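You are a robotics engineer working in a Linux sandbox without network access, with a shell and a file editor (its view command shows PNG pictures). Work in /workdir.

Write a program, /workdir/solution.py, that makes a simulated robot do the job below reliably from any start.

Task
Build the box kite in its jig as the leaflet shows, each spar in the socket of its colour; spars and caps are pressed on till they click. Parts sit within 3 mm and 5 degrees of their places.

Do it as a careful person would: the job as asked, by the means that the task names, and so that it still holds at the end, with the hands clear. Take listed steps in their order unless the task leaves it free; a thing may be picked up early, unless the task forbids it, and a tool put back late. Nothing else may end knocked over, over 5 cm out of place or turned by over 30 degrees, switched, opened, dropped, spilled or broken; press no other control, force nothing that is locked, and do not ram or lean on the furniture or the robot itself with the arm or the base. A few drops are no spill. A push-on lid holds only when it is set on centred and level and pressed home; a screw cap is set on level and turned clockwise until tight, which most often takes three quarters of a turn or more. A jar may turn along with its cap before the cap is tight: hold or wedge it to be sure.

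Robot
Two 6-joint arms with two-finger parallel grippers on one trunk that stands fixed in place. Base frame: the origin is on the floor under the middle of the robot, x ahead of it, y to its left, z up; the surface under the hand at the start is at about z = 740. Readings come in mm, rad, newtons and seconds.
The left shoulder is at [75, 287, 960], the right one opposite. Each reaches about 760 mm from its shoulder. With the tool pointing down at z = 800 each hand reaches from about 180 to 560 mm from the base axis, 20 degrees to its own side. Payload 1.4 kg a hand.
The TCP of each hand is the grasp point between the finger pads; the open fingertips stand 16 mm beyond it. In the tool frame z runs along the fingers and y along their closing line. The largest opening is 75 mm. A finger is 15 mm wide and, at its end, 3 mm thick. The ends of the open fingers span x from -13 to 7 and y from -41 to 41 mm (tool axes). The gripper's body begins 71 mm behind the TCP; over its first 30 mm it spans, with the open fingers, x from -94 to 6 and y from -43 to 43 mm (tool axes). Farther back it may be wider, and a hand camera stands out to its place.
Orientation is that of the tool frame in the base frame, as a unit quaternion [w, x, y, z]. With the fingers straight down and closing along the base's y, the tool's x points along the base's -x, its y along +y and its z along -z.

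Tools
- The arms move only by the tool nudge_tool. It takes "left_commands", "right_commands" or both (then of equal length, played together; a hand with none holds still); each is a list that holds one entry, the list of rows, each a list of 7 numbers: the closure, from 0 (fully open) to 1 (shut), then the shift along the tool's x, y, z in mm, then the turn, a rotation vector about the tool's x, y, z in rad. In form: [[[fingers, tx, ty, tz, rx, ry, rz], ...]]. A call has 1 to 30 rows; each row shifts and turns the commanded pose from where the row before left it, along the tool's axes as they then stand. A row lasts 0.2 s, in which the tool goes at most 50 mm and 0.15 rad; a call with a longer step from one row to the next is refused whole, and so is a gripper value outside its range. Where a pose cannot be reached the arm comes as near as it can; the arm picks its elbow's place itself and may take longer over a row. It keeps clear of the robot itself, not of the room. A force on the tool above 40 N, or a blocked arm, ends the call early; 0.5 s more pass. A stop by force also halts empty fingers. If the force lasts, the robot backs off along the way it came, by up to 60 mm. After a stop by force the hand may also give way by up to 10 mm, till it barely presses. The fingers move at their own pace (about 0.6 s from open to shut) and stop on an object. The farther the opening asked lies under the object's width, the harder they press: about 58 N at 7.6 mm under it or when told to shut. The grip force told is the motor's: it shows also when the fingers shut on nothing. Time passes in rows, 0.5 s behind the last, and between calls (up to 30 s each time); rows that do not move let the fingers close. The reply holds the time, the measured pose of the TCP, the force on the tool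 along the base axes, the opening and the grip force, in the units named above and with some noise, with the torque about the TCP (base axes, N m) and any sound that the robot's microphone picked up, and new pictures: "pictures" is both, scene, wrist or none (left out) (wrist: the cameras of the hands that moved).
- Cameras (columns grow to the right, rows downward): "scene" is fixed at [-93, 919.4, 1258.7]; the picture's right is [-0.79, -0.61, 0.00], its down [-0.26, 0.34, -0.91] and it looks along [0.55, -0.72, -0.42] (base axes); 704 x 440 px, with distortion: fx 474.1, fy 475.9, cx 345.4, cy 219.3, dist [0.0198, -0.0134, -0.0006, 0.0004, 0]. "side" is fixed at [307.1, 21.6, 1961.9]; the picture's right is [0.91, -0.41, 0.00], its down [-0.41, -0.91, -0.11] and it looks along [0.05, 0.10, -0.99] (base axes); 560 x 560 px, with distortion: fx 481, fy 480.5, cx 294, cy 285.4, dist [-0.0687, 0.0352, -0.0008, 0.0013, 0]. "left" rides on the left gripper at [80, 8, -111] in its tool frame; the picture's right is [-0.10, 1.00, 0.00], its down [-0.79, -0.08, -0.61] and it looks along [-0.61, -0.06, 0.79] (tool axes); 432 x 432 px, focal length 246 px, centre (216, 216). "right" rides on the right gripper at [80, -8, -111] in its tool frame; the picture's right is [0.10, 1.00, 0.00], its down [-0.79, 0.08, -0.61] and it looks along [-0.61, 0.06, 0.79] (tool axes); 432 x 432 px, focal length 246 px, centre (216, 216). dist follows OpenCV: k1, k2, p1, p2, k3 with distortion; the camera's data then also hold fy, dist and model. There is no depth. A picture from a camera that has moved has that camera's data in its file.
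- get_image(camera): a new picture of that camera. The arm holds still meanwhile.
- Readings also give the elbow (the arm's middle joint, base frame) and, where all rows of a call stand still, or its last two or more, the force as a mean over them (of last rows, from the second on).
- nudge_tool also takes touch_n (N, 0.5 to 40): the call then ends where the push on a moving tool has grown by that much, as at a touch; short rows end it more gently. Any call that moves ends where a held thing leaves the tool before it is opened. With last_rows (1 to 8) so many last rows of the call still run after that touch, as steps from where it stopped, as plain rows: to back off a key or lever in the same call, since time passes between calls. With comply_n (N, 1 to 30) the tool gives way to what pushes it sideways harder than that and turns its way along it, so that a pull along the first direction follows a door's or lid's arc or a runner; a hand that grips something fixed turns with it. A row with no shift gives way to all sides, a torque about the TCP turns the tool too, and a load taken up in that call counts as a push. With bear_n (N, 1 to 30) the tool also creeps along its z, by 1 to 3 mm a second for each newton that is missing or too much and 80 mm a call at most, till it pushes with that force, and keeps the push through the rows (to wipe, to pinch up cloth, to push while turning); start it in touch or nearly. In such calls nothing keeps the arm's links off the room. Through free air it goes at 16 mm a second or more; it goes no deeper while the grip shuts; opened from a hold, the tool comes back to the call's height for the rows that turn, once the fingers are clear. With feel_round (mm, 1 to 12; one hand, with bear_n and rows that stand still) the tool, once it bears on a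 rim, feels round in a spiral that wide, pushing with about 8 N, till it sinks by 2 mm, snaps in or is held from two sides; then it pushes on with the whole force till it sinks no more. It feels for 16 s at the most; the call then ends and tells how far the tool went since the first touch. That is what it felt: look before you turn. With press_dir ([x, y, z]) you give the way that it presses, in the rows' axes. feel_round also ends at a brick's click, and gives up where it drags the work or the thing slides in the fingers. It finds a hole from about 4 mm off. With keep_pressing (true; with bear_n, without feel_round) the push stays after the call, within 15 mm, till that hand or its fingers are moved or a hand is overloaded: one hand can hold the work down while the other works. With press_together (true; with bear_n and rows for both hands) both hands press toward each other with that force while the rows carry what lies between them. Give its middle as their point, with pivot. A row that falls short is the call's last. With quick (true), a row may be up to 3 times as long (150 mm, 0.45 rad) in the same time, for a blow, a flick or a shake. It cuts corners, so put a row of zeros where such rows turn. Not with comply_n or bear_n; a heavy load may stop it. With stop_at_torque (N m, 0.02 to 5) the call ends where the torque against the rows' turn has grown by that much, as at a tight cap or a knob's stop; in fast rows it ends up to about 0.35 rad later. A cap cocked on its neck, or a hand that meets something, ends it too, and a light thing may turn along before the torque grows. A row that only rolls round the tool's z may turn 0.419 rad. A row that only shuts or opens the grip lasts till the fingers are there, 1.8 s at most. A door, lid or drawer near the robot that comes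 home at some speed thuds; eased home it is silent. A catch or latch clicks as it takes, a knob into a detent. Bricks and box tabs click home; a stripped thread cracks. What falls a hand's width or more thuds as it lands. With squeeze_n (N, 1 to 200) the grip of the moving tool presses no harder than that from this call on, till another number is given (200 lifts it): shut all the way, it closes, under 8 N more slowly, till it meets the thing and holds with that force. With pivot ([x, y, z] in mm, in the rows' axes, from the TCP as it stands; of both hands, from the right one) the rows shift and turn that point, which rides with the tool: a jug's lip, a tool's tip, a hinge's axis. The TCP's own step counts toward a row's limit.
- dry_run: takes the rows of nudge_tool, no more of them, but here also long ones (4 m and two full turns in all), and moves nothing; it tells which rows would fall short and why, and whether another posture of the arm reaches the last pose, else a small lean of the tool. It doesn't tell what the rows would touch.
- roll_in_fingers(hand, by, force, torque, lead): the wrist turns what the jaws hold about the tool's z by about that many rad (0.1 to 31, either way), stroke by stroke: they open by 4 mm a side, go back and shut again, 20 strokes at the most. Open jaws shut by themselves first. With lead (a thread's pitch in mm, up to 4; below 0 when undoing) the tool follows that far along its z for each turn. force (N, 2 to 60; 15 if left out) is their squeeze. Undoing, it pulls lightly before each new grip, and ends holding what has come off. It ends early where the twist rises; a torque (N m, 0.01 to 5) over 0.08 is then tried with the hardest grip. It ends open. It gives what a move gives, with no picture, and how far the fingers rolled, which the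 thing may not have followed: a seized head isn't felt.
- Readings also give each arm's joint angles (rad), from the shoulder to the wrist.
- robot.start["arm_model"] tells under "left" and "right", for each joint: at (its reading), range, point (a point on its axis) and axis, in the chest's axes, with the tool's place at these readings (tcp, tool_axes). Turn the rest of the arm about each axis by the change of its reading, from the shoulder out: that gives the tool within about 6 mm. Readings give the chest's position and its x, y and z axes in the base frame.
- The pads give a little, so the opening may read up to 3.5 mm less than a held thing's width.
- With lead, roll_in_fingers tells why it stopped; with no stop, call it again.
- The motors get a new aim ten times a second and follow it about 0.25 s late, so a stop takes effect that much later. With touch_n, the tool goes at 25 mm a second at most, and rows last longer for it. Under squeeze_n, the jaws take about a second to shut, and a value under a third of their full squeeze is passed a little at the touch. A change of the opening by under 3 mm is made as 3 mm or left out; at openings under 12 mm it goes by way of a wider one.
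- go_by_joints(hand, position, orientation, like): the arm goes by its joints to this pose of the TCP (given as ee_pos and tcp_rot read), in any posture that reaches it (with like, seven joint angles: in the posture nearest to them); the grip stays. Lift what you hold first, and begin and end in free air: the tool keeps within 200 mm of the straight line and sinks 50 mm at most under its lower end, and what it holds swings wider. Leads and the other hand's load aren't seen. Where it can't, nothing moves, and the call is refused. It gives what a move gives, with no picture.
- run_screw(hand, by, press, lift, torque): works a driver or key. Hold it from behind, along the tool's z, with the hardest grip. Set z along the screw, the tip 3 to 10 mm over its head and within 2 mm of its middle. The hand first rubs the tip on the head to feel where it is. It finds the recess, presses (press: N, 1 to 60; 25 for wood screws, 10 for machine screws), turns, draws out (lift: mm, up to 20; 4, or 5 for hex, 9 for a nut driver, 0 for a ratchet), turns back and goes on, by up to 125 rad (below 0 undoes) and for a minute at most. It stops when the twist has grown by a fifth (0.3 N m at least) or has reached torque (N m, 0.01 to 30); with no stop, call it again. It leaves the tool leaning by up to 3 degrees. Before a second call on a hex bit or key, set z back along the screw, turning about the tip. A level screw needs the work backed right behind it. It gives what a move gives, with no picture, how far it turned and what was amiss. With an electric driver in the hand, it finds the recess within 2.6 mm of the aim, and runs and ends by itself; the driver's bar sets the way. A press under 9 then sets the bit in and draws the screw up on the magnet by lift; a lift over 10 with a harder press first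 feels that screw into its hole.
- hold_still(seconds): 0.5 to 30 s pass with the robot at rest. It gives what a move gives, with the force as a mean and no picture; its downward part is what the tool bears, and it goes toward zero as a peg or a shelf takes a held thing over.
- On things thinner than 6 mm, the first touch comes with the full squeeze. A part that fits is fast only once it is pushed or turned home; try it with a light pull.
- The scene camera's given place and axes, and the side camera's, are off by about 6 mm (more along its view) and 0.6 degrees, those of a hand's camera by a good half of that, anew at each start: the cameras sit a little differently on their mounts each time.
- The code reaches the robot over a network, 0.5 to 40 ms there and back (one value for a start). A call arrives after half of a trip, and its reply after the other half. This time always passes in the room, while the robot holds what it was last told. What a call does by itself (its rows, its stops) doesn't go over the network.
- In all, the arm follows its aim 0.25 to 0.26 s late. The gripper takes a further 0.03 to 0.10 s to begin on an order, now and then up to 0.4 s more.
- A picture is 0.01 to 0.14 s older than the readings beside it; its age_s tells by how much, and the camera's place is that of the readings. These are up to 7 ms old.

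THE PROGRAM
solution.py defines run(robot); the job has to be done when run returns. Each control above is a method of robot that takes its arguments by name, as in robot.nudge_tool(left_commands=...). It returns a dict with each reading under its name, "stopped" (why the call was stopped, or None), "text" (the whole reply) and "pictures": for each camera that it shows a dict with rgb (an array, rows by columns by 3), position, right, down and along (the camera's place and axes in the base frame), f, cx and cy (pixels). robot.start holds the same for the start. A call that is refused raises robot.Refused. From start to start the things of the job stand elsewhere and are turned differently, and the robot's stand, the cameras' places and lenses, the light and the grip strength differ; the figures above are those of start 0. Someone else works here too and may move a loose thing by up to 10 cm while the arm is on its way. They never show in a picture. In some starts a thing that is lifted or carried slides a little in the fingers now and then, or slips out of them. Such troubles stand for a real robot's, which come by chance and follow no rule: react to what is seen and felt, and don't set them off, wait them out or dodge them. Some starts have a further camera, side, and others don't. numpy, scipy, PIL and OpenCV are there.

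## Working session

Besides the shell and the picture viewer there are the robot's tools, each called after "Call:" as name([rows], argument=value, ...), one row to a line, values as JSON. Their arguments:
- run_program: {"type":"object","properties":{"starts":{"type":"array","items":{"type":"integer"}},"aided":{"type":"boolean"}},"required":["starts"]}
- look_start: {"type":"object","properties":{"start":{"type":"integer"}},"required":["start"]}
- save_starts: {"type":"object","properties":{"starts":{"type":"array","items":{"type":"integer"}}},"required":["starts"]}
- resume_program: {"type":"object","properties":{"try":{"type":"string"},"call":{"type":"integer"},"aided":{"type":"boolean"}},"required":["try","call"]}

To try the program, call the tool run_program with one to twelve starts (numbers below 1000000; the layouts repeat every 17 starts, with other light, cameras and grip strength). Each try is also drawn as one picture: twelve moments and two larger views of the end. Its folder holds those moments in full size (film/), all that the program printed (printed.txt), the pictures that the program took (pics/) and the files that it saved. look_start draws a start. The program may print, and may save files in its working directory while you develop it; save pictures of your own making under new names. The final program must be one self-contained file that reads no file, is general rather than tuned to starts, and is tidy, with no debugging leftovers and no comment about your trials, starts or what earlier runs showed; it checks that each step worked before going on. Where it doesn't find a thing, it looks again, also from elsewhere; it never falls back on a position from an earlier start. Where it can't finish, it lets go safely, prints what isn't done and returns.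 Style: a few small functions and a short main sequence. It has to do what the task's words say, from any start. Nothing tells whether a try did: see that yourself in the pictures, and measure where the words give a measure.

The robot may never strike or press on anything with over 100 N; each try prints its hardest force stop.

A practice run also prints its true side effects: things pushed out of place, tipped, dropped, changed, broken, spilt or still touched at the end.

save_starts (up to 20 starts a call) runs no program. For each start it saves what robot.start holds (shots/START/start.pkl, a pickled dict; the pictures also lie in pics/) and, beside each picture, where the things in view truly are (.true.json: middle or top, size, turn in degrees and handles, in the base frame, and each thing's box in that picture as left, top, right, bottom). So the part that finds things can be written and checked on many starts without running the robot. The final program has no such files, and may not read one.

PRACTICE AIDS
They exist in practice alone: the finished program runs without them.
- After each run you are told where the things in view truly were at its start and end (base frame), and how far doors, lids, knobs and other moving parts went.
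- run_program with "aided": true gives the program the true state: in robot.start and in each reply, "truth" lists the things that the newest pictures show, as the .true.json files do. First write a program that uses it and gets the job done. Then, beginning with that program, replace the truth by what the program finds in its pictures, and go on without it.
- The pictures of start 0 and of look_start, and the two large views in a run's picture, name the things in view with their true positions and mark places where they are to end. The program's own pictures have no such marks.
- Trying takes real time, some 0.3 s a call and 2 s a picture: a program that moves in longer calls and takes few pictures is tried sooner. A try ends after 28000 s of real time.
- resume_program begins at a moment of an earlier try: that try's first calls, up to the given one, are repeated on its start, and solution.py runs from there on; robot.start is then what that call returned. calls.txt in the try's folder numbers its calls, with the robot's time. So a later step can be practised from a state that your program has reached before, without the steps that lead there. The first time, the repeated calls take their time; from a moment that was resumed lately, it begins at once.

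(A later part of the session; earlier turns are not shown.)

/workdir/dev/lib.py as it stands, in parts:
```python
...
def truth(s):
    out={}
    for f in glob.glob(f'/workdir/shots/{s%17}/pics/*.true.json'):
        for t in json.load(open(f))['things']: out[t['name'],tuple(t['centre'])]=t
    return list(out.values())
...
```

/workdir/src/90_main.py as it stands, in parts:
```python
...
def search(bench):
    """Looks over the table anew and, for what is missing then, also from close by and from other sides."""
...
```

```bash
cd /workdir; cat src/80* src/90*; cat dev/tail.py; cat dev/lib.py; cat dev/ed.py; cat dev/build.sh
```

```text
# ---------------------------------------------------------------- handling a part

HARDEST_PRESS = 27                                             # N
CLICKING = ('spar', 'cap')
EMPTY = 0.6                                                    # shut fingers that stand closer hold nothing


def approach(bench, arm, part, hold):
    """Brings the hand before a part and makes sure, from two sides, that it is still there."""
    bench.park(bench.other(arm))
    arm.opening, tool = OPENINGS[part.kind], part.pose @ hold @ shift(z=-STAND_OFF)
    views = bench.observe(arm, place(part.pose @ hold), 1, (200, 400), [part], [place(tool @ arm.mount)])
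    views.append(bench.look(arm, arm.reach(tool)[0]))
    p0 = part.pose  # dev
    refine(bench, part, views, 10.0)
    print('  relook', (place(part.pose @ hold) - place(p0 @ hold)).round(1), st(inv(p0) @ part.pose)[3:], round(part.support, 2), part.sighted, end=' ')  # dev
    if part.kind == 'cap':
        pose, support = part.pose, part.support
        orient_cap(bench, part, views)
        if part.support > max(support, 0.5) and part.pose[:3, 2] @ pose[:3, 2] < 0.9:
            raise Trouble('the cap lies otherwise than it seemed')
        part.pose = pose
    fit([(part, shift(*part.middle), (0.7, 0.7, 0.7, 0.003, 0.003, 0.003))], views[-1:], bench.scene(), 4, 0.3)
    print((place(part.pose @ hold) - place(p0 @ hold)).round(1), round(part.support, 2), part.sighted)  # dev
    if part.support < 0.45:
        part.lose()
        raise Trouble('the %s is no longer in its place' % part.name)


def pick(bench, arm, part, hold):
    """Grips a part and lifts it."""
    approach(bench, arm, part, hold)
    for back in (20, 0):
        arm.move(part.pose @ hold @ shift(z=-back), 2.5)
    print('  at', st(inv(arm.tool) @ part.pose @ hold), end=' ')  # dev
    arm.fingers(0)
    print('gap', arm.gap, st(inv(arm.tool) @ part.pose @ hold), end=' ')  # dev
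    in_hand = inv(arm.tool) @ part.pose
    arm.load, arm.grip = part, shift(y=-(in_hand @ hold)[1, 3]) @ in_hand
    arm.move(shift(z=LIFTS[part.kind]) @ arm.tool, 4)
    print('lifted', arm.gap)  # dev
    if arm.gap < EMPTY:
        raise Trouble('the %s is not in the hand' % part.name)


def sight_load(bench, arm, entry):
    """Measures, with both cameras, how the part sits in the hand.  Gives the jig's pose as seen beside it, or None."""
    part, other = arm.load, bench.other(arm)
    views = [bench.look(arm)]
    other.opening = OPEN
    views += bench.observe(other, place(bench.jig.pose @ entry) + (0, 0, 9), 2, (200, 460), [part], [place(views[0].camera)])
    built = [bench.jig] + [each for each in bench.parts if each.seat is not None]
    solids = [Solid(apply(inv(bench.jig.pose) @ each.pose, solid.corners), solid.material)
              for each in built for solid in each.solids]
    near = Thing('kite', [solid for solid in solids if abs(solid.middle[2] - entry[2, 3]) < 75], bench.jig.pose)
    scene = bench.scene(built) + [near] + [Thing('kite', [solid], near.pose) for solid in solids if solid not in near.solids]
    g0 = arm.grip  # dev
    fit([(part, arm.tool, (3, 1.5, 3, 0.015, 0.04, 0.015)), (near, near.pose @ entry, (2, 2, 1, 0.003, 0.003, 0.008))],
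        views, scene, reach=10, slack=1.0)
    print('  sight', len(views), 'grip', st(inv(arm.tool) @ part.pose @ inv(g0)), round(part.support, 2), part.sighted, 'kite', st(inv(bench.jig.pose @ entry) @ near.pose @ entry), round(near.support, 2), near.sighted, 'rel', st(inv(near.pose @ entry) @ part.pose), 'true', true_rel(bench, part, entry))  # dev
    if len(views) < 3 or min(part.support, near.support) < 0.4:
        return None
    arm.grip = inv(arm.tool) @ part.pose
    return near.pose


def push(arm, force):
    """Pushes down, ever harder, till something clicks or the force is reached.  Tells how far it stayed over its aim."""
    for now in [*range(3, force, 3), force]:
        arm.follow([arm.aim] * 4, np.outer(np.linspace(max(now - 3, 0), now, 5)[1:], (0, 0, -1)))
        off = place(arm.tool) - place(link_poses(arm.base, arm.aim)[-1])
        if arm.clicked or norm(off[:2]) > 12:
            break
    print('  push', now, arm.clicked, off.round(1), arm.reply[arm.side + '_wrist_force'], arm.gap)  # dev
    arm.follow([arm.aim] * (now // 2 + 2), np.outer(eased(now, 0, now // 2 + 2), (0, 0, -1)))
    return off[2]


def thread(bench, arm, entry, depth):
    """Lines the held part up over the place where it enters, and lowers it in by so much."""
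    ends = [(x, y, 0) for x, y in CORNERS.values()] if arm.load.kind in ('cell', 'cross') else (0, 0, 0)
    bench.travel(arm, arm.reach(shift(z=HOVER) @ bench.jig.pose @ entry @ inv(arm.grip))[0])
    for _ in range(4):
        arm.move(shift(z=18) @ bench.jig.pose @ entry @ inv(arm.grip), 4)
        jig = sight_load(bench, arm, entry)
        if jig is None:
            continue
        tool = jig @ entry @ inv(arm.grip)
        arm.home_in(shift(z=3) @ tool, apply(arm.grip, ends))
        arm.follow(arm.line(shift(z=-depth) @ tool, 1.5))
        print('  in', (place(arm.tool) - place(tool)).round(1))  # dev
        if arm.tool[2, 3] - tool[2, 3] < -depth / 2 or push(arm, 4) < depth / 2 - 2:
            bench.park(bench.other(arm))
            return tool
    raise Trouble('the %s does not go on' % arm.load.name)


def put_on(bench, arm, seat):
    """Takes the held part to its seat, presses it home if it is of a kind that clicks, and lets go."""
    part, way = arm.load, run_in(arm.load, seat)
    costs, slides = place_costs(bench, arm, part, seat, inv(arm.grip)[None])
    turned, slide = symmetries(part)[costs.argmin()], slides.ravel()[costs.argmin()]
    arm.clicked = False
    tool = thread(bench, arm, shift(z=way) @ seat @ turned, min(way, THREADED))
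    if way > THREADED:
        arm.follow(arm.line(shift(z=slide - way) @ tool, 5))
        print('  down', slide, (place(arm.tool) - place(shift(z=slide - way) @ tool)).round(1))  # dev
    for _ in range(3 * (part.kind in CLICKING)):
        if not arm.clicked:
            push(arm, HARDEST_PRESS)
    part.clicked = arm.clicked
    arm.fingers(OPENINGS[part.kind])
    arm.load, part.seat, part.pose = None, seat, bench.jig.pose @ seat
    arm.move(shift(z=slide - way) @ tool @ shift(z=-STAND_OFF), 5)


def confirm(bench, arm, part):
    """Looks whether a part sits in its seat."""
    for eye in (arm, bench.other(arm), arm):
        bench.park(bench.other(eye))
        eye.opening, seen = OPEN, part.at(part.pose)
        views = bench.observe(eye, part.middle, 2, (220, 450), [part] + bench.parts[:4])
        if views:
            fit([(seen, shift(*part.middle), (1.5, 1.5, 3, 0.005, 0.005, 0.01))], views, bench.scene([part]), reach=6)
            print('  confirm', len(views), (seen.middle - part.middle).round(1), round(seen.support, 2), seen.sighted, true_rel(bench, part, 0))  # dev
            if seen.support > 0.4 and norm(seen.middle - part.middle) < 4:
                return
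    part.lose()
    raise Trouble('the %s is not seen in its seat' % part.name)


def inspect(bench, arm, part):
    """Looks closely at how a part has come to lie."""
    bench.park(bench.other(arm))
    arm.opening = OPEN
    views = bench.observe(arm, part.middle, 3, (190, 320), [part])
    part.lose()
    find_loose_parts(bench, views, [part.kind])
    if part.pose is not None: print('  inspect', len(views), part.middle.round(1), np.degrees([np.arccos(part.pose[2, 2]), np.arctan2(part.pose[1, 2], part.pose[0, 2])]).round(), true_rel(bench, part, 0))  # dev


def lay_down(bench, arm, things):
    """Lays the held part on the table."""
    part = arm.load
    tool = better_place(bench, arm, things) @ inv(arm.grip)
    bench.travel(arm, arm.reach(shift(z=LIFTS[part.kind]) @ tool)[0])
    fingertips = bench.clearance(arm, arm.reach(tool[None])[0], arm.gap, [TABLE])[1, 0]
    arm.move(shift(z=max(3 - fingertips, -0.5)) @ tool, 2)
    arm.load, part.pose = None, arm.tool @ arm.grip
    for _ in range(2):
        arm.fingers(min(arm.gap + 4, OPENINGS[part.kind]))
    arm.fingers(OPENINGS[part.kind])
    arm.move(tool @ shift(z=-STAND_OFF), 5)
    inspect(bench, arm, part)
# ---------------------------------------------------------------- the job

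# the leaflet's steps: which parts, and how high over the sockets' mouths they sit
STEPS = [('spar', -SOCKET_DEPTH), ('red cell', 0.0), ('tube', 75.0), ('yellow cell', 135.0), ('cross', 210.0),
         ('cap', 227.5)]


def search(bench):
    """Looks over the table anew and, for what is missing then, also from close by and from other sides."""
    views = survey(bench, scatter=1.0)
    take_stock(bench, views)
    if bench.missing() and all(part.kind != 'spar' for part in bench.missing()):
        for arm in bench.arms[::-1]:
            bench.park(bench.other(arm))
            for part in bench.missing()[:3]:
                anywhere = bench.random.uniform((250, -400), (750, 300))
                x, y = anywhere if part.last_seen is None else bench.random.normal(part.last_seen[:2], 70 * part.searches)
                views += bench.observe(arm, np.array([x, y, TABLE_Z + 20]), 3, (250, 500), bench.parts + [bench.jig])
        take_stock(bench, views)
    for part in bench.missing():
        part.searches += 1


def account_for_parts(bench):
    """Searches if a part is missing that has not been searched for enough.  Tells whether there was none."""
    if all(part.searches >= 3 for part in bench.missing()):
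        return True
    search(bench)
    return False


def get_ready(bench):
    """Learns the arms' errors and finds everything on the table."""
    for arm in bench.arms:
        arm.rest()
    wide = survey(bench)
    for arm in bench.arms:
        calibrate_camera(arm, wide)
    for off in (10, 5):
        calibrate_arms(bench, wide, off)
    take_stock(bench, wide)
    persist(bench, account_for_parts)
    views = wide + [view for arm in bench.arms[::-1] for view in close_views(bench, arm, 8)]
    for off in (6, 3):
        calibrate_arms(bench, views, off)
    take_stock(bench, wide)
    mark('cal2', views)  # dev


def move_closer(bench, plan, things):
    pick(bench, plan.arm, plan.part, plan.hold)
    lay_down(bench, plan.arm, [thing for thing in things if thing is not plan.part])


def clear_the_way(bench):
    """Lays aside a cap that the finished kite would bar from the hands.  Tells whether there was none."""
    kite = [Thing('kite', [block((-73, 73), (-73, 73), (0, 250))], bench.jig.pose)]
    for cap in [part for part in bench.parts if part.kind == 'cap' and part.pose is not None]:
        later = any_pick(bench, [cap], bench.scene([part for part in bench.parts if part.kind != 'cap']) + kite)
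        now = any_pick(bench, [cap], bench.scene())
        print('  clear', cap.middle.round(), now and round(now.cost, 1), later and round(later.cost, 1))  # dev
        if now and (not later or later.cost > now.cost + 2):
            move_closer(bench, now, bench.scene() + kite)
            return False
    return True


def build_in(bench, name, height):
    """Does the next thing towards one of the leaflet's steps.  Tells whether the step is done."""
    parts = [part for part in bench.parts if name in part.name and part.seat is None]
    known = [part for part in parts if part.pose is not None]
    if not parts:
        return True
    if not account_for_parts(bench):
        return False
    if plan := best_plan(bench, known, height):
        print(plan.part.name, plan.arm.side, round(plan.cost, 2), plan.part.middle.round(), place(plan.seat), place(plan.hold).round(), np.degrees(np.arccos(-plan.hold[2, 2])).round())  # dev
        pick(bench, plan.arm, plan.part, plan.hold)
        put_on(bench, plan.arm, plan.seat)
        confirm(bench, plan.arm, plan.part)
    elif plan := any_pick(bench, known, bench.scene()):
        print('relocate', plan.part.name, plan.arm.side, round(plan.cost, 2), plan.part.middle.round())  # dev
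        move_closer(bench, plan, bench.scene())
    else:
        assert False, 'no plan'  # dev
    mark('%s %d' % (name, len(DEV['marks'])))  # dev
    return False


def free_hands(bench):
    """Lays down what a hand still holds after some trouble."""
    for arm in bench.arms:
        if arm.load and arm.gap > EMPTY:
            bench.park(bench.other(arm))
            lay_down(bench, arm, bench.scene([arm.load]))
        elif arm.load:
            arm.load.pose = arm.tool @ arm.grip
            arm.load.lose()
            arm.load = None


def persist(bench, step, *details):
    """Goes on with a step, through troubles, till it is done."""
    for _ in range(14):
        try:
            free_hands(bench)
            if step(bench, *details):
                return
        except Trouble as trouble:
            print('trouble:', trouble)
    raise Trouble('too many tries have failed')


def run(robot):
    bench = Bench(robot)
    get_ready(bench)
    persist(bench, clear_the_way)
    for step in STEPS:
        persist(bench, build_in, *step)
    for arm in bench.arms:
        bench.park(arm)


# ======== DEV TAIL
import pickle, time, sys, traceback, os
np.set_printoptions(precision=2, suppress=True, linewidth=200)
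DEV = dict(calls=[], fits=[], rgbs=[], marks={}, base=0)
class Spy:
    def __init__(s, robot): s._r = robot; s.start = robot.start; s.Refused = robot.Refused
    def __getattr__(s, name):
        def call(**kw):
            r = getattr(s._r, name)(**kw)
            DEV['calls'].append((name, kw, {k: v for k, v in r.items() if k != 'pictures'}))
            if 'truth' in r and r.get('pictures'): DEV['truth'] = r['truth']
            extra = [l for l in r['text'].split('\n') if not l.startswith(('t:', 'left_', 'right_', 'chest', 'left joints', 'right joints', 'stops so'))]
            if extra and name != 'get_image': print('  [%d]' % (DEV['base'] + len(DEV['calls'])), ' | '.join(extra)[:300])
            return r
        return call
def rec_view(v):
    if not hasattr(v, 'id') or DEV['rgbs'][v.id] is not v.rgb: v.id = len(DEV['rgbs']); DEV['rgbs'].append(v.rgb)
    return dict(id=v.id, side=v.arm.side, stances={a.side: s for a, s in v.stances.items()})
ARM_KEYS = 'base mount offsets sag friction cast trim play drag aim opening grip command reading gap mount_guess'.split()
def rec_bench(b):
    return dict(arms=[dict({k: getattr(a, k, None) for k in ARM_KEYS}, load=b.parts.index(a.load) if a.load else None) for a in b.arms], jig=b.jig.pose,
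                parts=[{k: v for k, v in vars(p).items() if k not in ('solids', 'skin', 'low', 'high', 'height')} for p in b.parts],
                furniture={k: vars(t) if k == 'tabletop' else (t.name, [(s.corners, s.material) for s in t.solids], t.pose) for k, t in b.furniture.items()}, call=DEV['base'] + len(DEV['calls']))
def load_bench(b, d):
    for a, x in zip(b.arms, d['arms']):
        vars(a).update(x); a.load = None if x['load'] is None else b.parts[x['load']]
    b.jig.pose = d['jig']
    for p, x in zip(b.parts, d['parts']): vars(p).update(x)
    b.furniture = {}
    for k, x in d['furniture'].items():
        if k in ('clutter', 'tabletop'): t = b.furniture['tabletop'] = Tabletop.__new__(Tabletop); vars(t).update(x if k == 'tabletop' else dict(heights=x, depths=np.minimum((MAP_X - b.jig.pose[0, 3] + 208)[:, None], b.jig.pose[1, 3] + 490 - MAP_Y)))
        else: b.furniture[k] = Thing(x[0], [Solid(*s) for s in x[1]], x[2])
def mark(name, views=()):
    DEV['marks'][name] = dict(bench=rec_bench(DEV['bench']), views=[rec_view(v) for v in views])
    print('MARK', name, 'call', DEV['base'] + len(DEV['calls']), 'wall %.0f cpu %.0f' % (time.time() - DEV['t0'], time.process_time()))
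_fit = fit
def fit(doubts, views, scene, reach=8.0, slack=0.7):
    who = sys._getframe(1).f_code.co_name; b = DEV['bench']
    def ident(t): return b.parts.index(t) if t in b.parts else t.name
    rec = dict(who=who, bench=rec_bench(b), views=[rec_view(v) for v in views], reach=reach, slack=slack, scene=[ident(t) for t in scene], doubts=[(ident(t), t.pose, f, s) for t, f, s in doubts])
    _fit(doubts, views, scene, reach, slack)
    rec['out'] = [(t.pose, t.support, t.sighted) for t, _, _ in doubts]; DEV['fits'].append(rec)
_init = Bench.__init__
def _binit(s, robot): _init(s, robot); DEV['bench'] = s
Bench.__init__ = _binit
def resume(robot, run, name):
    d = pickle.load(open('/workdir/runs/%s/marks.pkl' % run, 'rb'))[name]['bench']
    if 'arm_model' not in robot.start: robot.start['arm_model'] = {s: dict(at=robot.start[s + '_joint angles']) for s in SIDES}
    b = Bench(robot); load_bench(b, d); DEV['base'] = d['call']; return b
def st(T): return (as_step(T)*[1,1,1,57.3,57.3,57.3]).round(1)
def tr(word): print([(t['name'][:6],t['centre'],t.get('tilt')) for t in DEV.get('truth',[]) if word in t['name']])
def true_rel(b, part, entry):
    T = [t for t in DEV.get('truth', []) if all(w in t['name'] for w in part.name.split()) and 'foot' not in t['name']]
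    if T: t = min(T, key=lambda t: norm(part.middle - t['centre'])); return t['centre'], t['tilt'], t['yaw']
_run = run
def run(robot):
    DEV['t0'] = time.time(); DEV['truth0'] = robot.start.get('truth')
    out = sys.stdout; sys.stdout = open('log.txt', 'w', buffering=1)
    try: _run(Spy(robot))
    except Exception: traceback.print_exc(file=sys.stdout); print('EXC', traceback.format_exc()[-200:], file=out)
    finally:
        mark('end'); b = DEV.pop('bench'); pickle.dump(DEV['marks'], open('marks.pkl', 'wb')); pickle.dump(DEV, open('dev.pkl', 'wb'))
        sys.stdout.close(); sys.stdout = out
        print(''.join(l for l in open('log.txt') if l.startswith(('trouble', 'not done', 'done')) or 'thud' in l)[-600:], 'unseated', [p.name for p in b.parts if p.seat is None])
import glob,pickle,sys,time,json,os
for _f in sorted(glob.glob('/workdir/src/[0-8]*.py')): exec(compile(open(_f).read(),_f,'exec'))
np.set_printoptions(precision=2,suppress=True,linewidth=200)
class Fake:
    def __init__(s,start): s.start=start
def draw(view,things,z=2,scene=(),crop=None,flip=True,size=None):
    pts=[]
    for t in things:
        eye=place(view.camera);P=t.outline(eye)[0]
        if not len(P): continue
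        P=P[~t.hides(eye,P,-.15)];ok=view.sees(P+1.5*unit(eye-P),[o for o in scene if o is not t and o.name!=t.name])
        pts+=[(u,o) for u,o in zip(view.project(P),ok)]
    x0,y0,w=0,0,432
    if crop is not None:
        c=view.project(crop[0])[0];w=crop[1];x0,y0=c[0]-w/2,c[1]-w/2
    if size: z=size/w
    n=int(round(w*z))
    im=cv2.warpAffine(view.rgb,np.array([[z,0,(.5-x0)*z-.5],[0,z,(.5-y0)*z-.5]]),(n,n),flags=cv2.INTER_CUBIC)
    for u,o in pts:
        if abs(u).max()<3000: cv2.circle(im,tuple(int(round(v)) for v in (u-(x0,y0)+.5)*z-.5),0 if z<3 else 1,(0,255,255) if o else (255,0,255),-1)
    return im[::-1,::-1].copy() if flip else im
def sheet(ims,name,cols=4):
    ims=list(ims);ims+=[ims[0]*0]*(-len(ims)%cols)
    cv2.imwrite('/workdir/pics/'+name+'.png',np.vstack([np.hstack(ims[i:i+cols]) for i in range(0,len(ims),cols)])[...,::-1])
def marks(view,thing,scene,reach=2.0,slide=(0,0),least=.3):
    P,n,o,s=view.edges(thing,[t for t in scene if t is not thing],reach,slide)
    if not len(P): return P,n,np.zeros(0,int)
    w=s*np.exp(-.5*(o/reach)**2);i=w.argmax(1);r=np.arange(len(P));k=w[r,i]>least
    q=view.project(P)+o[r,i][:,None]*n;L=apply(inv(thing.pose),P)
    return P[k],q[k],np.array([abs(x.distance(L)) for x in thing.solids]).argmin(0)[k]
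def hull_gap(uv,q):
    h=uv[cv2.convexHull(uv.astype(np.float32),returnPoints=False)[:,0]];e=np.roll(h,-1,0)-h;k=norm(e,axis=1)>1e-3;h,e=h[k],e[k];n=unit(e[:,::-1]*(1,-1));n*=np.sign(((h-h.mean(0))*n).sum(1))[:,None]
    return (q@n.T-(h*n).sum(1)).max(1)
def outline_gap(view,corners,pose,q,idx):
    r=np.zeros(len(q))
    for k in set(idx): r[idx==k]=hull_gap(view.project(apply(pose,corners[k])),q[idx==k])
    return r
_t=open('/workdir/dev/tail.py').read()
exec(_t[_t.index('def load_bench'):_t.index('def mark(')])
START=pickle.load(open('/workdir/shots/0/start.pkl','rb'))
def load(run):
    return pickle.load(open(glob.glob('/workdir/runs/'+run+'/dev.pkl')[0],'rb'))
def rebuild(D,rec):
    b=Bench(Fake(START));load_bench(b,rec['bench']);V=[]
    for r in rec['views']:
        a=b.arms[r['side']=='right'];v=View(a,dict(rgb=D['rgbs'][r['id']],f=245.6,cx=216,cy=216),b.arms)
        v.stances={x:r['stances'][x.side] for x in b.arms};v.refresh();v.id=r['id'];V.append(v)
    return b,V
def label(im,t):
    im=np.ascontiguousarray(im);cv2.putText(im,str(t),(4,18),0,.55,(0,0,0),3);cv2.putText(im,str(t),(4,18),0,.55,(255,255,0),1);return im
def truth(s):
    out={}
    for f in glob.glob(f'/workdir/shots/{s%17}/pics/*.true.json'):
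        for t in json.load(open(f))['things']: out[t['name'],tuple(t['centre'])]=t
    return list(out.values())
JIGS={0:(420,115),2:(420,65),4:(470,65),9:(420,15),7:(520,115),13:(470,65)}
def jig_xy(b): return 20+50*round((b.jig.pose[0,3]-20)/50),15+50*round((b.jig.pose[1,3]-15)/50)
def true_pose(t,kind):
    return shift(*t['centre'])@turn('z',np.radians(t['yaw']))@turn('y',np.radians(t['tilt'])*(kind=='cap'))@shift(z=-HEIGHTS[kind]/2)
def set_truth(b,st):
    W=b.jig.pose@inv(shift(*jig_xy(b),770));used=[]
    for t in truth(st):
        for p in b.parts:
            if p not in used and all(w in t['name'] for w in p.name.split()) and 'foot' not in t['name'] and ('end' in t['name'] or p.kind!='cap') and('spacer' in t['name'] or p.kind!='tube'):
                p.pose=W@true_pose(t,p.kind);p.true=t;used.append(p);break
import glob
def sub(f,*pairs):
    p=glob.glob('/workdir/src/'+f+'*.py')[0] if not f.startswith('/') else f
    s=open(p).read()
    for a,b in zip(pairs[::2],pairs[1::2]):
        if isinstance(a,tuple):
            i=s.index(a[0]);j=s.index(a[1],i) if a[1] else len(s);s=s[:i]+b+s[j:]
        else:
            assert s.count(a)==1,(s.count(a),a);s=s.replace(a,b)
    open(p,'w').write(s)
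#!/bin/bash
# build.sh [experiment.py]  -> dev solution;  build.sh final -> clean solution
cd /workdir
python3 - "$1" <<'P'
import glob,sys
x=sys.argv[1]
fs=sorted(glob.glob('src/[0-9]*.py'))
s='\n\n'.join(open(f).read() for f in fs)
if x!='final':
    if x: s+='\n\n'+open('dev/'+x).read()
    s+=open('dev/tail.py').read()
else: s=''.join(l for l in s.splitlines(True) if not l.rstrip().endswith('# dev'))
compile(s,'solution.py','exec');open('solution.py','w').write(s);print(len(s.splitlines()),'lines')
P
```

```bash
cd /workdir/dev; cat > l1.py <<'E'
from lib import *
for s in range(17):
    T=truth(s);o=[]
    def g(w): return [t for t in T if all(x in t['name'] for x in w.split())]
    if s==0: print(sorted({t['name'] for t in T}))
    f=lambda ts:' '.join('(%d,%d)'%tuple(t['centre'][:2]) for t in ts)
    m=lambda ts:'(%d,%d)'%tuple(np.mean([t['centre'][:2] for t in ts],0)) if ts else '-'
    print(s,'jig',f(g('foot')),'spars',m(g('spar')),'tubes',m(g('spacer')),'red',f(g('red cell')),'yel',f(g('yellow cell')),'cross',f(g('head cross')),'caps',f(g('end cap')))
E
python3 l1.py; cat x10.py; ls /workdir/runs | tail -20
```

```text
['blue long spar', 'end cap', 'green long spar', 'head cross', 'red long spar', 'red rung', 'red sail cell', 'spacer tube', 'yellow long spar', 'yellow sail cell']
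0 jig  spars (581,-120) tubes (439,-167) red (329,305) yel (519,346) cross (321,513) caps (261,37) (298,88) (366,-19) (258,141)
1 jig  spars (683,-103) tubes (476,-107) red (410,446) yel (630,297) cross (631,514) caps (539,-261) (348,142) (342,-174) (397,217)
2 jig  spars (589,-103) tubes (368,-170) red (395,265) yel (585,274) cross (465,463) caps (243,-112) (273,206) (226,25) (469,-116)
3 jig  spars (617,-128) tubes (462,-165) red (328,279) yel (511,267) cross (407,457) caps (304,131) (301,-290) (218,-191) (328,-250)
4 jig  spars (542,-161) tubes (395,-196) red (344,283) yel (557,235) cross (431,486) caps (274,-180) (658,-205) (337,12) (761,-49)
5 jig  spars (636,-100) tubes (440,-197) red (353,270) yel (537,264) cross (499,457) caps (283,-129) (339,58) (534,-249) (288,18)
6 jig  spars (638,-150) tubes (468,-120) red (453,324) yel (635,387) cross (440,505) caps (683,168) (531,-145) (522,-235) (333,24)
7 jig  spars (581,-141) tubes (475,-106) red (417,293) yel (640,375) cross (406,495) caps (340,41) (732,-13) (391,80) (351,-247)
8 jig  spars (526,-204) tubes (426,-188) red (373,267) yel (564,273) cross (440,465) caps (344,-10) (624,76) (300,-260) (304,-80)
9 jig  spars (493,-254) tubes (346,-193) red (318,265) yel (528,235) cross (499,410) caps (577,-112) (592,-368) (406,-265) (318,-343)
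10 jig  spars (652,-131) tubes (483,-202) red (435,268) yel (649,253) cross (457,465) caps (404,-169) (379,1) (722,-280) (348,-191)
11 jig  spars (650,-163) tubes (497,-199) red (398,277) yel (592,271) cross (421,466) caps (460,-219) (482,-351) (323,31) (312,-92)
12 jig  spars (570,-96) tubes (443,-115) red (363,315) yel (565,315) cross (526,505) caps (275,160) (326,200) (316,27) (311,-109)
13 jig  spars (517,-149) tubes (396,-183) red (360,259) yel (581,262) cross (438,458) caps (324,-41) (718,-133) (600,-61) (289,-275)
14 jig  spars (658,-120) tubes (469,-105) red (420,318) yel (615,320) cross (482,521) caps (683,187) (574,-26) (458,-243) (342,-131)
15 jig  spars (550,-156) tubes (425,-180) red (386,284) yel (636,52) cross (602,278) caps (285,-40) (357,-8) (329,86) (301,-196)
16 jig  spars (597,-155) tubes (417,-215) red (316,356) yel (510,259) cross (500,462) caps (309,176) (307,-34) (240,26) (297,-82)
def run(robot):
    bench=resume(robot,'029_start14','cal2')
    for a in bench.arms: a.rest()
    arm=bench.arms[1];left=bench.arms[0]
    def show(tag):
        T=robot.get_image(camera='left')['truth']+robot.get_image(camera='scene')['truth']
        g=lambda w:next(((t['centre'],t['tilt'],t['yaw']) for t in T if w in t['name']),None)
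        print(tag,'rack',g('spar st'),'spar',g(part.colour+' long'),'tool',(place(arm.tool)-place(t0)).round(1))
    for k in (1,3):
        part=bench.parts[k];plan=best_plan(bench,[part],-SOCKET_DEPTH);hold=plan.hold
        approach(bench,arm,part,hold);t0=part.pose@hold
        bench.observe(left,place(bench.furniture['rack'].pose)+(0,0,70),1,(250,450),bench.parts);show('before')
        for back in (20,0): arm.move(part.pose@hold@shift(z=-back),2.5)
        arm.fingers(0);show('shut');g=arm.tool;in_hand=inv(g)@part.pose
        if k==1:
            for z in (15,30,45): arm.move(shift(z=z)@g,4);show('plain %d'%z)
            arm.move(g,4);show('down')
        mid=place(part.pose@shift(z=24));up=shift(*mid)@from_step([0,0,0,*np.cross(part.pose[:3,2],(0,0,1))])@shift(*-mid)@g
        for name,d in ([('up',np.eye(4))] if k==1 else [('up',np.eye(4)),('y2',turn('y',.035)),('y-2',turn('y',-.035)),('x2',turn('x',.035)),('x-2',turn('x',-.035)),('x4',turn('x',.07)),('x-4',turn('x',-.07)),('y4',turn('y',.07))]):
            a=shift(*mid)@d@shift(*-mid)@up
            arm.move(a,2);arm.move(shift(z=30)@a,4);show(name);arm.move(a,4)
        if k==3:
            for name,d in (('dx-8',shift(-8)),('dx8',shift(8)),('dy8',shift(y=8))):
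                arm.move(up,2);arm.move(d@shift(z=30)@up,4);show(name)
        arm.move(up,3);arm.fingers(30);arm.move(t0@shift(z=-45),5);show('end')
027_start0
028_start1
028_start2
028_start3
028_start5
028_start6
028_start8
029_start10
029_start11
029_start12
029_start13
029_start14
029_start15
029_start16
029_start20
029_start23
029_start4
029_start7
029_start9
030_start14
```

```bash
cd /workdir; grep -v '^  \[' runs/029_start12/log.txt | cut -c1-220 | head -120
```

```text
cal [5, 6] 20 rms 0.42 1.2 [468.25 113.59 770.    -0.     0.    -0.  ] [array([ 0.23, -0.07, -0.06,  1.26, -0.68,  4.03]), array([-0.13, -0.32, -0.11,  1.41, -0.08, -0.82])]
cal [5, 6] 20 rms 0.42 1.2 [468.27 113.62 770.    -0.     0.    -0.  ] [array([ 0.23, -0.07, -0.05,  1.25, -0.67,  4.04]), array([-0.14, -0.29, -0.11,  1.38, -0.07, -0.81])]
  find red cell 1 [(0.75, [362, 313, 777])]
  find yellow cell 1 [(0.8, [566, 313, 777])]
  find red spar 2 [(0.65, [566, -76, 876]), (0.19, [368, -448, 879])]
  find blue spar 1 [(0.6, [573, -119, 876])]
  find green spar 1 [(0.69, [561, -32, 876])]
  find yellow spar 1 [(0.65, [578, -162, 875])]
  find cross 1 [(0.81, [526, 504, 748])]
  find tube 5 [(0.88, [451, -52, 779]), (0.87, [431, -182, 779]), (0.86, [444, -95, 779]), (0.84, [437, -138, 779]), (0.61, [529, -322, 777])]
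  find cap 4 [(0.9, [325, 198, 749]), (0.9, [309, -110, 750]), (0.88, [274, 159, 749]), (0.86, [315, 26, 748])]
cal [13, 13] 36 rms 0.61 1.8 [467.67 113.06 770.    -0.     0.    -0.  ] [array([ 0.37, -0.06,  0.34,  0.84, -0.83,  3.84]), array([-0.27, -0.04,  0.38,  0.83, -0.11, -0.84])]
cal [13, 13] 36 rms 0.6 1.8 [467.68 113.05 770.    -0.     0.    -0.  ] [array([ 0.37, -0.06,  0.34,  0.84, -0.83,  3.84]), array([-0.27, -0.04,  0.38,  0.82, -0.11, -0.84])]
MARK cal2 call 89 wall 300 cpu 49
  clear [ 308. -110.  750.] 0.6 0.6
  clear [325. 198. 749.] 0.7 0.8
  clear [274. 159. 749.] 0.5 0.5
  clear [314.  25. 748.] 0.6 0.6
blue spar right -4.42 [ 572. -120.  876.] [ 65.   65.  -17.5] [ -9.  -2. 195.] 60.0
  relook [-0.6  0.4  1.5] [0.  0.4 0.8] 0.8 337 [-0.4  0.2  1.4] 0.81 190
  at [-1.4  0.3  0.   0.1 -0.3  0.1] gap 5.0 [-0.1 -0.1 -0.2  0.5 -0.2  0.1] lifted 5.0
  sight 3 grip [ 2.3  0.6 -1.2 -0.3 -0.1  0. ] 0.81 411 kite [-0.5 -0.1  0.1 -0.2 -0.  -0.1] 0.78 699 rel [-1.4  1.5 14.   0.5  0.1  0.2] true ([533.0, 180.0, 912.0], 0, -42.0)
1.9 1.1   in [ -0.1   0.  -16.7]
  push 18 True [ -3.   -2.2 -10.5] [-0.3, -0.5, 15.8] 5.0
  confirm 2 [ 0.4 -0.7  0.7] 0.82 354 ([535.0, 179.0, 881.0], 0, -44.0)
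MARK spar 1 call 131 wall 414 cpu 62
green spar right -4.39 [560. -33. 876.] [ 65.  -65.  -17.5] [ -8.  -1. 226.] 50.0
  relook [-0.6  0.8  0.2] [-0.1  0.3  1. ] 0.82 314 [-0.3  1.2  0.9] 0.83 168
  at [-1.3  0.3  0.1  0.1 -0.1  0.2] gap 5.0 [ 0.2 -0.1 -0.5  0.1  0.1  0.3] lifted 5.0
  sight 3 grip [ 1.  -0.7  1.   0.   0.4 -0.3] 0.93 256 kite [-0.4 -0.7 -0.4  0.1 -0.1 -0.1] 0.83 1203 rel [-1.1 -1.4 15.8 -0.5  0.7  0.5] true ([534.0, 49.0, 914.0], 0, -84.0)
2.0 2.2 0.6   in [ -0.2   0.2 -14.8]
  push 15 True [-3.1 -1.4 -6.5] [1.0, 0.3, 11.2] 5.0
  confirm 2 [0.6 0.7 0.5] 0.83 448 ([535.0, 50.0, 881.0], 0, -86.0)
MARK spar 2 call 168 wall 528 cpu 69
red spar right -3.45 [566. -77. 876.] [-65.   65.  -17.5] [ -8.  -1. 252.] 50.0
  relook [-2.2  2.1  0.8] [-0.2  0.3  1.1] 0.8 298 [-2.   2.1  0.9] 0.85 143
  at [-2.6  0.9 -0.8  0.  -0.3 -0.2] gap 4.6 [ 0.   0.8 -1.1  0.1 -0.   0.1] lifted 4.6
  sight 3 grip [ 1.6  0.  -2.2 -0.5 -1.  -0.2] 0.64 416 kite [ 0.   0.5 -0.1 -0.1  0.  -0.1] 0.79 1054 rel [ 2.  -0.2 19.2  0.2 -1.   0.9] true ([405.0, 181.0, 917.0], 1, -47.0)
0.8   in [  0.1  -0.1 -16.1]
  push 12 True [-2.8 -3.9 -5.6] [-3.2, -4.5, 7.2] 4.5
  confirm 2 [ 1.  -0.1  0.5] 0.73 488 ([405.0, 180.0, 881.0], 0, -48.0)
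MARK spar 3 call 202 wall 597 cpu 74
yellow spar right -3.25 [ 578. -164.  876.] [-65.  -65.  -17.5] [ -6.  -2. 228.] 40.0
  relook [-2.5  4.8 -0. ] [-0.9 -0.  -0.5] 0.8 323 [-2.1  4.7 -0.1] 0.86 202
  at [ 0.1 -0.1  0.2 -0.2  0.4 -0.1] gap 4.9 [ 0.9  0.2 -1.5 -0.3  0.3 -0.1] lifted 4.9
  sight 3 grip [ 0.   0.1 -2.3  0.2  0.1  0.1] 0.85 512 kite [-0.5  0.3  0.8  0.1 -0.  -0. ] 0.82 1826 rel [-2.8 -1.6 17.4 -0.1  0.3 -0.3] true ([402.0, 49.0, 915.0], 0, -92.0)
1.8 1.2 2.0 2.1 0.6   in [ -0.6  -0.2 -16. ]
  push 18 True [-4.8 -2.2 -5.1] [-1.0, -1.2, 14.2] 4.8
  confirm 2 [0.1 0.1 0.5] 0.8 396 ([404.0, 50.0, 881.0], 0, -93.0)
MARK spar 4 call 251 wall 710 cpu 78
red cell left -0.38 [361. 313. 778.] [0. 0. 0.] [65.  2. 63.] 30.0
  relook [0.5 0.2 0.4] [-0.  0.  0.] 0.64 660 [ 1.2 -0.2  0.2] 0.6 421
  at [-2.3 -0.   0.1 -0.2 -0.3  0.2] gap 1.1 [-1.7  0.2  0.  -0.1 -0.4  0.2] lifted 1.1
  sight 3 grip [-0.  -1.2  0.2  0.8  0.2 -0.2] 0.64 878 kite [-1.7 -1.  -0.1  0.2 -0.  -0.4] 0.65 495 rel [-0.5  3.1 15.2  0.5  0.7  0.4] true ([467.0, 115.0, 1061.0], 0, 0.0)
2.3 0.7   in [  0.5   0.2 -20.3]
  down 114.5 [-0.4 -1.1  1.5]
  confirm 2 [-0.3 -0.6  2.2] 0.73 574 ([469.0, 114.0, 807.0], 0, 0.0)
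MARK red cell 5 call 294 wall 823 cpu 82
tube left -5.31 [ 430. -183.  779.] [65. 65. 75.] [-7. -1. 53.] 70.0
  relook [ 0.7 -0.5 -0.5] [ 0.   0.2 -0.7] 0.66 130 [ 0.6 -0.5 -1.1] 0.83 55
  at [-0.7 -0.7  2.   0.3  0.1  0.5] gap 12.7 [ 0.3  0.7  1.6 -0.1  0.4  0.5] lifted 12.7
STOP None
trouble: the left arm was stopped
  better 472 1.0 0.36
  find tube 16 [(0.74, [276, -170, 748]), (0.29, [515, -23, 779]), (0.24, [434, -504, 778]), (0.24, [517, -73, 777]), (0.23, [280, -161, 778])]
  inspect 3 [ 275.9 -169.9  747.9] [90. 56.] ([280.0, -168.0, 746.0], 90, -33.0)
tube left -5.25 [450. -52. 779.] [65. 65. 75.] [-8.  0. 53.] 70.0
  relook [-0.8  2.4 -0.1] [ 0.1  0.4 -0.8] 0.72 132 [-0.8  2.5 -0.5] 0.79 56
  at [-1.6 -2.  -0.   0.1 -0.4 -0.3] gap 12.2 [-1.6 -2.  -0.   0.2 -0.4 -0.3] lifted 12.2
  sight 3 grip [ 0.4 -0.1 -0.2  0.2  0.1  0.2] 0.73 140 kite [ 1.  -0.8 -0.9 -0.1  0.   0.3] 0.63 382 rel [-1.2  0.1 20.   0.   0.3 -0.5] true ([534.0, 180.0, 1059.0], 0, -152.0)
2.2 0.9   in [ -0.5  -0.5 -19.9]
  down 0.0 [-0.9 -0.4  2.4]
  confirm 2 [-1.  -1.1 -0. ] 0.77 124 ([534.0, 179.0, 875.0], 0, -151.0)
MARK tube 6 call 359 wall 1003 cpu 96
tube right -4.97 [443. -96. 779.] [ 65. -65.  75.] [-7.  4. 53.] 70.0
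  relook [-1.   3.6 -1. ] [0.1 0.5 0.4] 0.76 113 [-1.1  3.6 -1.4] 0.79 55
  at [ 0.8  1.8 -0.3 -0.  -0.3  0.3] gap 12.7 [ 0.9  0.9 -1.  -0.1 -0.2  0.1] lifted 12.7
  sight 3 grip [-0.2  0.3 -0.1 -0.1  0.  -0.1] 0.77 131 kite [-0.5  0.6 -0.8 -0.1  0.1  0.1] 0.72 449 rel [ 0.8 -1.7 16.8  0.1 -0.1  0.2] true ([536.0, 51.0, 1056.0], 0, 5.0)
1.7 2.4 0.6   in [  0.5   0.1 -18.3]
  down 0.0 [0.4 0.9 3.7]
  confirm 2 [ 0.5  0.8 -0.2] 0.91 94 ([535.0, 51.0, 875.0], 0, 5.0)
MARK tube 7 call 396 wall 1099 cpu 101
tube left -4.05 [ 436. -139.  779.] [-65.  65.  75.] [-7.  4. 53.] 70.0
  relook [-2.9  0.5  0. ] [ 0.2 -0.   0.6] 0.71 125 [-2.8  0.4 -0. ] 0.7 66
  at [-2.6 -0.2  2.9  0.  -0.3 -0.2] gap 12.9 [-2.8 -0.   2.4  0.  -0.3 -0.2] lifted 12.9
  sight 3 grip [ 1.2  0.3  0.3 -0.2  1.2 -0.3] 0.67 150 kite [ 0.8 -0.2 -0.9 -0.   0.   0.2] 0.68 624 rel [-1.9  2.1 19.3  1.3  1.   0.1] true ([405.0, 181.0, 1059.0], 1, -150.0)
0.9   in [  0.1   0.1 -21. ]
  down 0.0 [-0.3 -0.2  0.1]
  confirm 2 [-0.7 -1.1  0.1] 0.57 123 ([405.0, 179.0, 875.0], 0, -150.0)
MARK tube 8 call 435 wall 1199 cpu 106
tube right -3.11 [ 276. -170.  748.] [-65. -65.  75.] [-8.  0. 50.] 90.0
  relook [ 0.5  0.7 -0.7] [-0.4 -0.3  0.4] 0.82 132 [ 0.7  0.6 -0.6] 0.75 66
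  at [-0.2 -0.5  0.3  0.1 -0.1  0.1] gap 12.0 [-0.1 -0.2  0.2 -0.  -0.   0.1] lifted 12.0
  sight 3 grip [-0.  -0.6  0.9 -0.   1.  -0.2] 0.74 138 kite [ 0.4 -0.9 -1.  -0.  -0.   0.4] 0.7 535 rel [-0.7  1.2 21.4 -0.3  1.1 -0.4] true ([405.0, 50.0, 1061.0], 1, -90.0)
1.0   in [  0.1  -1.2 -21.6]
  down 0.0 [-1.4 -0.3  3.5]
  confirm 2 [ 0.1 -0.5  0.4] 0.67 124 ([404.0, 50.0, 875.0], 0, -90.0)
MARK tube 9 call 471 wall 1324 cpu 108
yellow cell left -4.54 [564. 313. 778.] [  0.   0. 135.] [22. 65. 63.] 40.0
  relook [-1.7 -0.4  1. ] [ 0.  -0.  -0.3] 0.7 730 [-2.3  0.   0.3] 0.65 314
  at [-1.3  1.   0.6 -0.  -0.2 -0. ] gap 1.0 [ 0.9  0.8 -0.7 -0.   0.2  0. ] lifted 1.0
  sight 3 grip [-1.5 -0.6  0.1 -0.  -1.4  0.2] 0.71 754 kite [-0.7 -1.1 -1.1 -0.1  0.3  0.1] 0.59 438 rel [ 3.2  1.6 16.3  0.3 -1.  -0.1] true ([472.0, 116.0, 1061.0], 0, -90.0)
0.9   in [  0.2  -0.5 -19.5]
  down 0.0 [ 2.1 -1.1  2.3]
  confirm 2 [-0.6 -0.1  1.3] 0.72 735 ([469.0, 115.0, 943.0], 0, -90.0)
MARK yellow cell 10 call 508 wall 1480 cpu 111
cross left -3.69 [526. 503. 748.] [  0.   0. 210.] [-24.  24.  16.] 25.0
  relook [-0.4  0.   1.2] [ 0.  -0.1  0. ] 0.86 715 [-0.4  0.1  1.5] 0.83 353
  at [ 0.2  0.7  0.3 -0.   0.2 -0. ] gap 9.0 [ 0.7  0.2 -0.1 -0.1  0.3  0.1] lifted 9.0
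  sight 3 grip [ 1.2 -0.2  0.9  0.1 -0.1 -0.2] 0.74 752 kite [-1.  -0.7  0.5  0.   0.1  0.3] 0.55 1309 rel [ 1.2  2.  16.1  0.1  0.3 -0.1] true ([470.0, 116.0, 1034.0], 0, -180.0)
0.3   in [  0.2  -0.3 -19.7]
  down 0.0 [ 0.2 -0.4  1.4]
  confirm 2 [-0.4 -1.2  0.4] 0.81 672 ([469.0, 114.0, 988.0], 0, -180.0)
MARK cross 11 call 541 wall 1616 cpu 114
cap left -3.19 [325. 198. 749.] [ 65.   65.  227.5] [-8.  0. 14.] 70.0
  relook [-1.4  0.5 -0.2] [0.  1.3 3.9] 0.8 70 [-1.3  0.5 -0.2] 0.83 36
  at [ 0.4  0.2  4.8 -0.4 -0.  -0.5] gap 14.8 [-0.3  1.4  3.  -0.4 -0.  -0.8] lifted 14.8
  sight 3 grip [ 2.  -0.4  1.4 -0.2 -6.4  0.5] 0.88 64 kite [ 0.  -1.1  0.7  0.3  0.3  0.2] 0.58 1134 rel [ 3.5  0.4 17.5  0.  -6.5 -0.2] true ([536.0, 178.0, 1038.0], 14, 124.0)
1.6 1.4 0.3   in [ 2.7  0.1 -9.8]
  push 24 True [ -1.2   1.2 -15.8] [-1.7, 0.4, 22.7] 14.8
```

```bash
cd /workdir; grep -h '^  \[' runs/029_start*/log.txt | sed 's/^  \[[0-9]*\] //; s/[0-9][0-9.]*/N/g' | sort | uniq -c | sort -rn | cut -c1-330; for s in 4 7 9 10 11 12 13 15 16 23; do echo -n "$s: "; grep -A8 '^red cell' runs/029_start$s/log.txt | grep -E 'down|thud' | tr '\n' ' ' | cut -c1-150; echo; done; grep -h 'push' runs/029_start*/log.txt | awk '{print $2,$3}' | sort -n | uniq -c | tr '\n' ';'; grep -B4 -A3 'left the tool' runs/029_start11/log.txt | cut -c1-200
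```

```text
     63 heard: snap
      9 heard: thud
      1 stopped in row N (left hand): the held thing left the tool; the commanded pose is now the measured one
      1 right hand out of reach, approached as far as the arm can: row N (row N: the arm would meet the other arm; short by N mm and N rad)
      1 left hand out of reach, approached as far as the arm can: row N (row N: the arm would meet the robot's body; short by N mm and N rad)
      1 left hand out of reach, approached as far as the arm can: row N (row N: the arm would meet the other arm; short by N mm and N rad)
      1 left hand out of reach, approached as far as the arm can: row N (row N: joint N at its end (N is at the shoulder); short by N mm and N rad)
4:   down 129.5 [ 0.1  0.1 -1.8]   [290] heard: thud 

7:   down 114.5 [-0.3 -0.4 -1.3]   [293] heard: thud 

9:   down 129.5 [-0.7 -0.1 -0.3]   [273] heard: thud 

10:   down 114.5 [-0.1 -0.4 -2.4] 

11:   down 129.5 [-0.1 -0.1 -1.2]   [326] heard: thud 

12:   down 114.5 [-0.4 -1.1  1.5]   [284] heard: thud 

13:   down 129.5 [ 0.3  0.9 -3.1] 

15:   down 129.5 [-0.1  0.5 -0.1]   [293] heard: thud 

16:   down 114.5 [-0.5  0.1 -2.5]   [285] heard: thud 

23: 
      2 3 True;     25 4 False;      4 4 True;      5 9 True;     16 12 True;     25 15 True;      9 18 True;      1 21 True;      1 24 True;MARK yellow cell 10 call 526 wall 1579 cpu 104
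cross left -3.48 [420. 468. 747.] [  0.   0. 210.] [-24.  24.  16.] 30.0
  relook [-0.9 -0.3  1.5] [ 0.  0. -0.] 0.79 698 [-1.1 -0.4  1.6] 0.79 355
  at [-4.8  1.9  3.6  0.  -0.7  0.2] gap 9.0 [-3.7  1.4  3.3  0.3 -0.4  0.2] lifted 9.0
  [536] stopped in row 8 (left hand): the held thing left the tool; the commanded pose is now the measured one
STOP stopped in row 8 (left hand): the held thing left the tool; the commanded pose is now the measured one
trouble: the left arm was stopped
  find cross 1 [(0.78, [421, 474, 747])]
cross left -3.47 [421. 474. 747.] [  0.   0. 210.] [-24.  24.  16.] 30.0
```

```bash
cd /workdir; python3 - <<'E'
import glob,re,numpy as np
for f in sorted(glob.glob('runs/029_start*/log.txt')+glob.glob('runs/028_start*/printed.txt')):
    cur=''
    for l in open(f):
        if re.match(r'(red|blue|green|yellow|tube|cap|cross)',l): cur=l.split(' [')[0]
        m=re.search(r'sight \d grip \[([^\]]*)\] (\S+) (\d+)',l)
        if m:
            g=np.array(m.group(1).split(),float)
            if abs(g[:3]).max()>4.5 or abs(g[3:]).max()>5 or float(m.group(2))<.54: print(f.split('/')[1],cur,g,m.group(2),l[l.index('true'):].strip())
E
```

```text
028_start5 yellow spar right -3.09 [ 6.3  0.3 -9.7 -0.  -1.6 -0.1] 0.94 true ([397.0, 1.0, 918.0], 2, -116.0)
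029_start11 cap right -1.4 [ 0.3 -0.1 -1.1 -0.   0.9 -0.1] 0.53 true ([405.0, 130.0, 1032.0], 177, -168.0)
029_start12 cap left -3.19 [ 2.  -0.4  1.4 -0.2 -6.4  0.5] 0.88 true ([536.0, 178.0, 1038.0], 14, 124.0)
029_start14 green spar right -4.74 [ 4.   0.2 -9.8  0.1  0.2 -0.1] 0.94 true ([573.0, 49.0, 912.0], 1, -100.0)
029_start14 red spar right -3.75 [-0.   2.3  4.4 -0.3 -0.7  0.4] 0.23 true ([421.0, 175.0, 919.0], 2, -97.0)
029_start14 red spar right -3.75 [ 2.6  1.1 -2.9 -0.4 -1.2  0.9] 0.24 true ([421.0, 175.0, 919.0], 2, -97.0)
029_start14 red spar right -3.75 [-2.3  1.2 -2.7 -0.2 -1.2  0.7] 0.23 true ([420.0, 175.0, 917.0], 2, -97.0)
029_start14 red spar right -3.75 [-1.9  1.3 -4.9 -0.4 -0.2  0.9] 0.35 true ([421.0, 175.0, 917.0], 2, -97.0)
029_start20 yellow spar right -2.56 [-0.8  0.3  0.2  0.1  5.7  0.1] 0.69 true ([352.0, -1.0, 913.0], 5, -68.0)
029_start20 yellow spar right -2.56 [ 0.5 -0.7 -3.2  0.1  9.2  0.3] 0.48 true ([343.0, 2.0, 918.0], 10, -67.0)
029_start9 cap right -1.67 [ 0.6  1.8 -5.6 -0.5 -0.8  0.1] 0.47 true ([354.0, -53.0, 1043.0], 91, 41.0)
029_start9 cap right -1.67 [-1.8  1.  -0.3 -0.1 -3.   0. ] 0.31 true ([356.0, -52.0, 1031.0], 91, 41.0)
029_start9 cap right -1.67 [-2.4  0.8  0.2 -0.1 -0.9  0. ] 0.22 true ([355.0, -52.0, 1032.0], 91, 41.0)
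029_start9 cap right -1.67 [-4.   0.6  1.2 -0.2 -0.2  0. ] 0.32 true ([356.0, -51.0, 1037.0], 91, 41.0)
```

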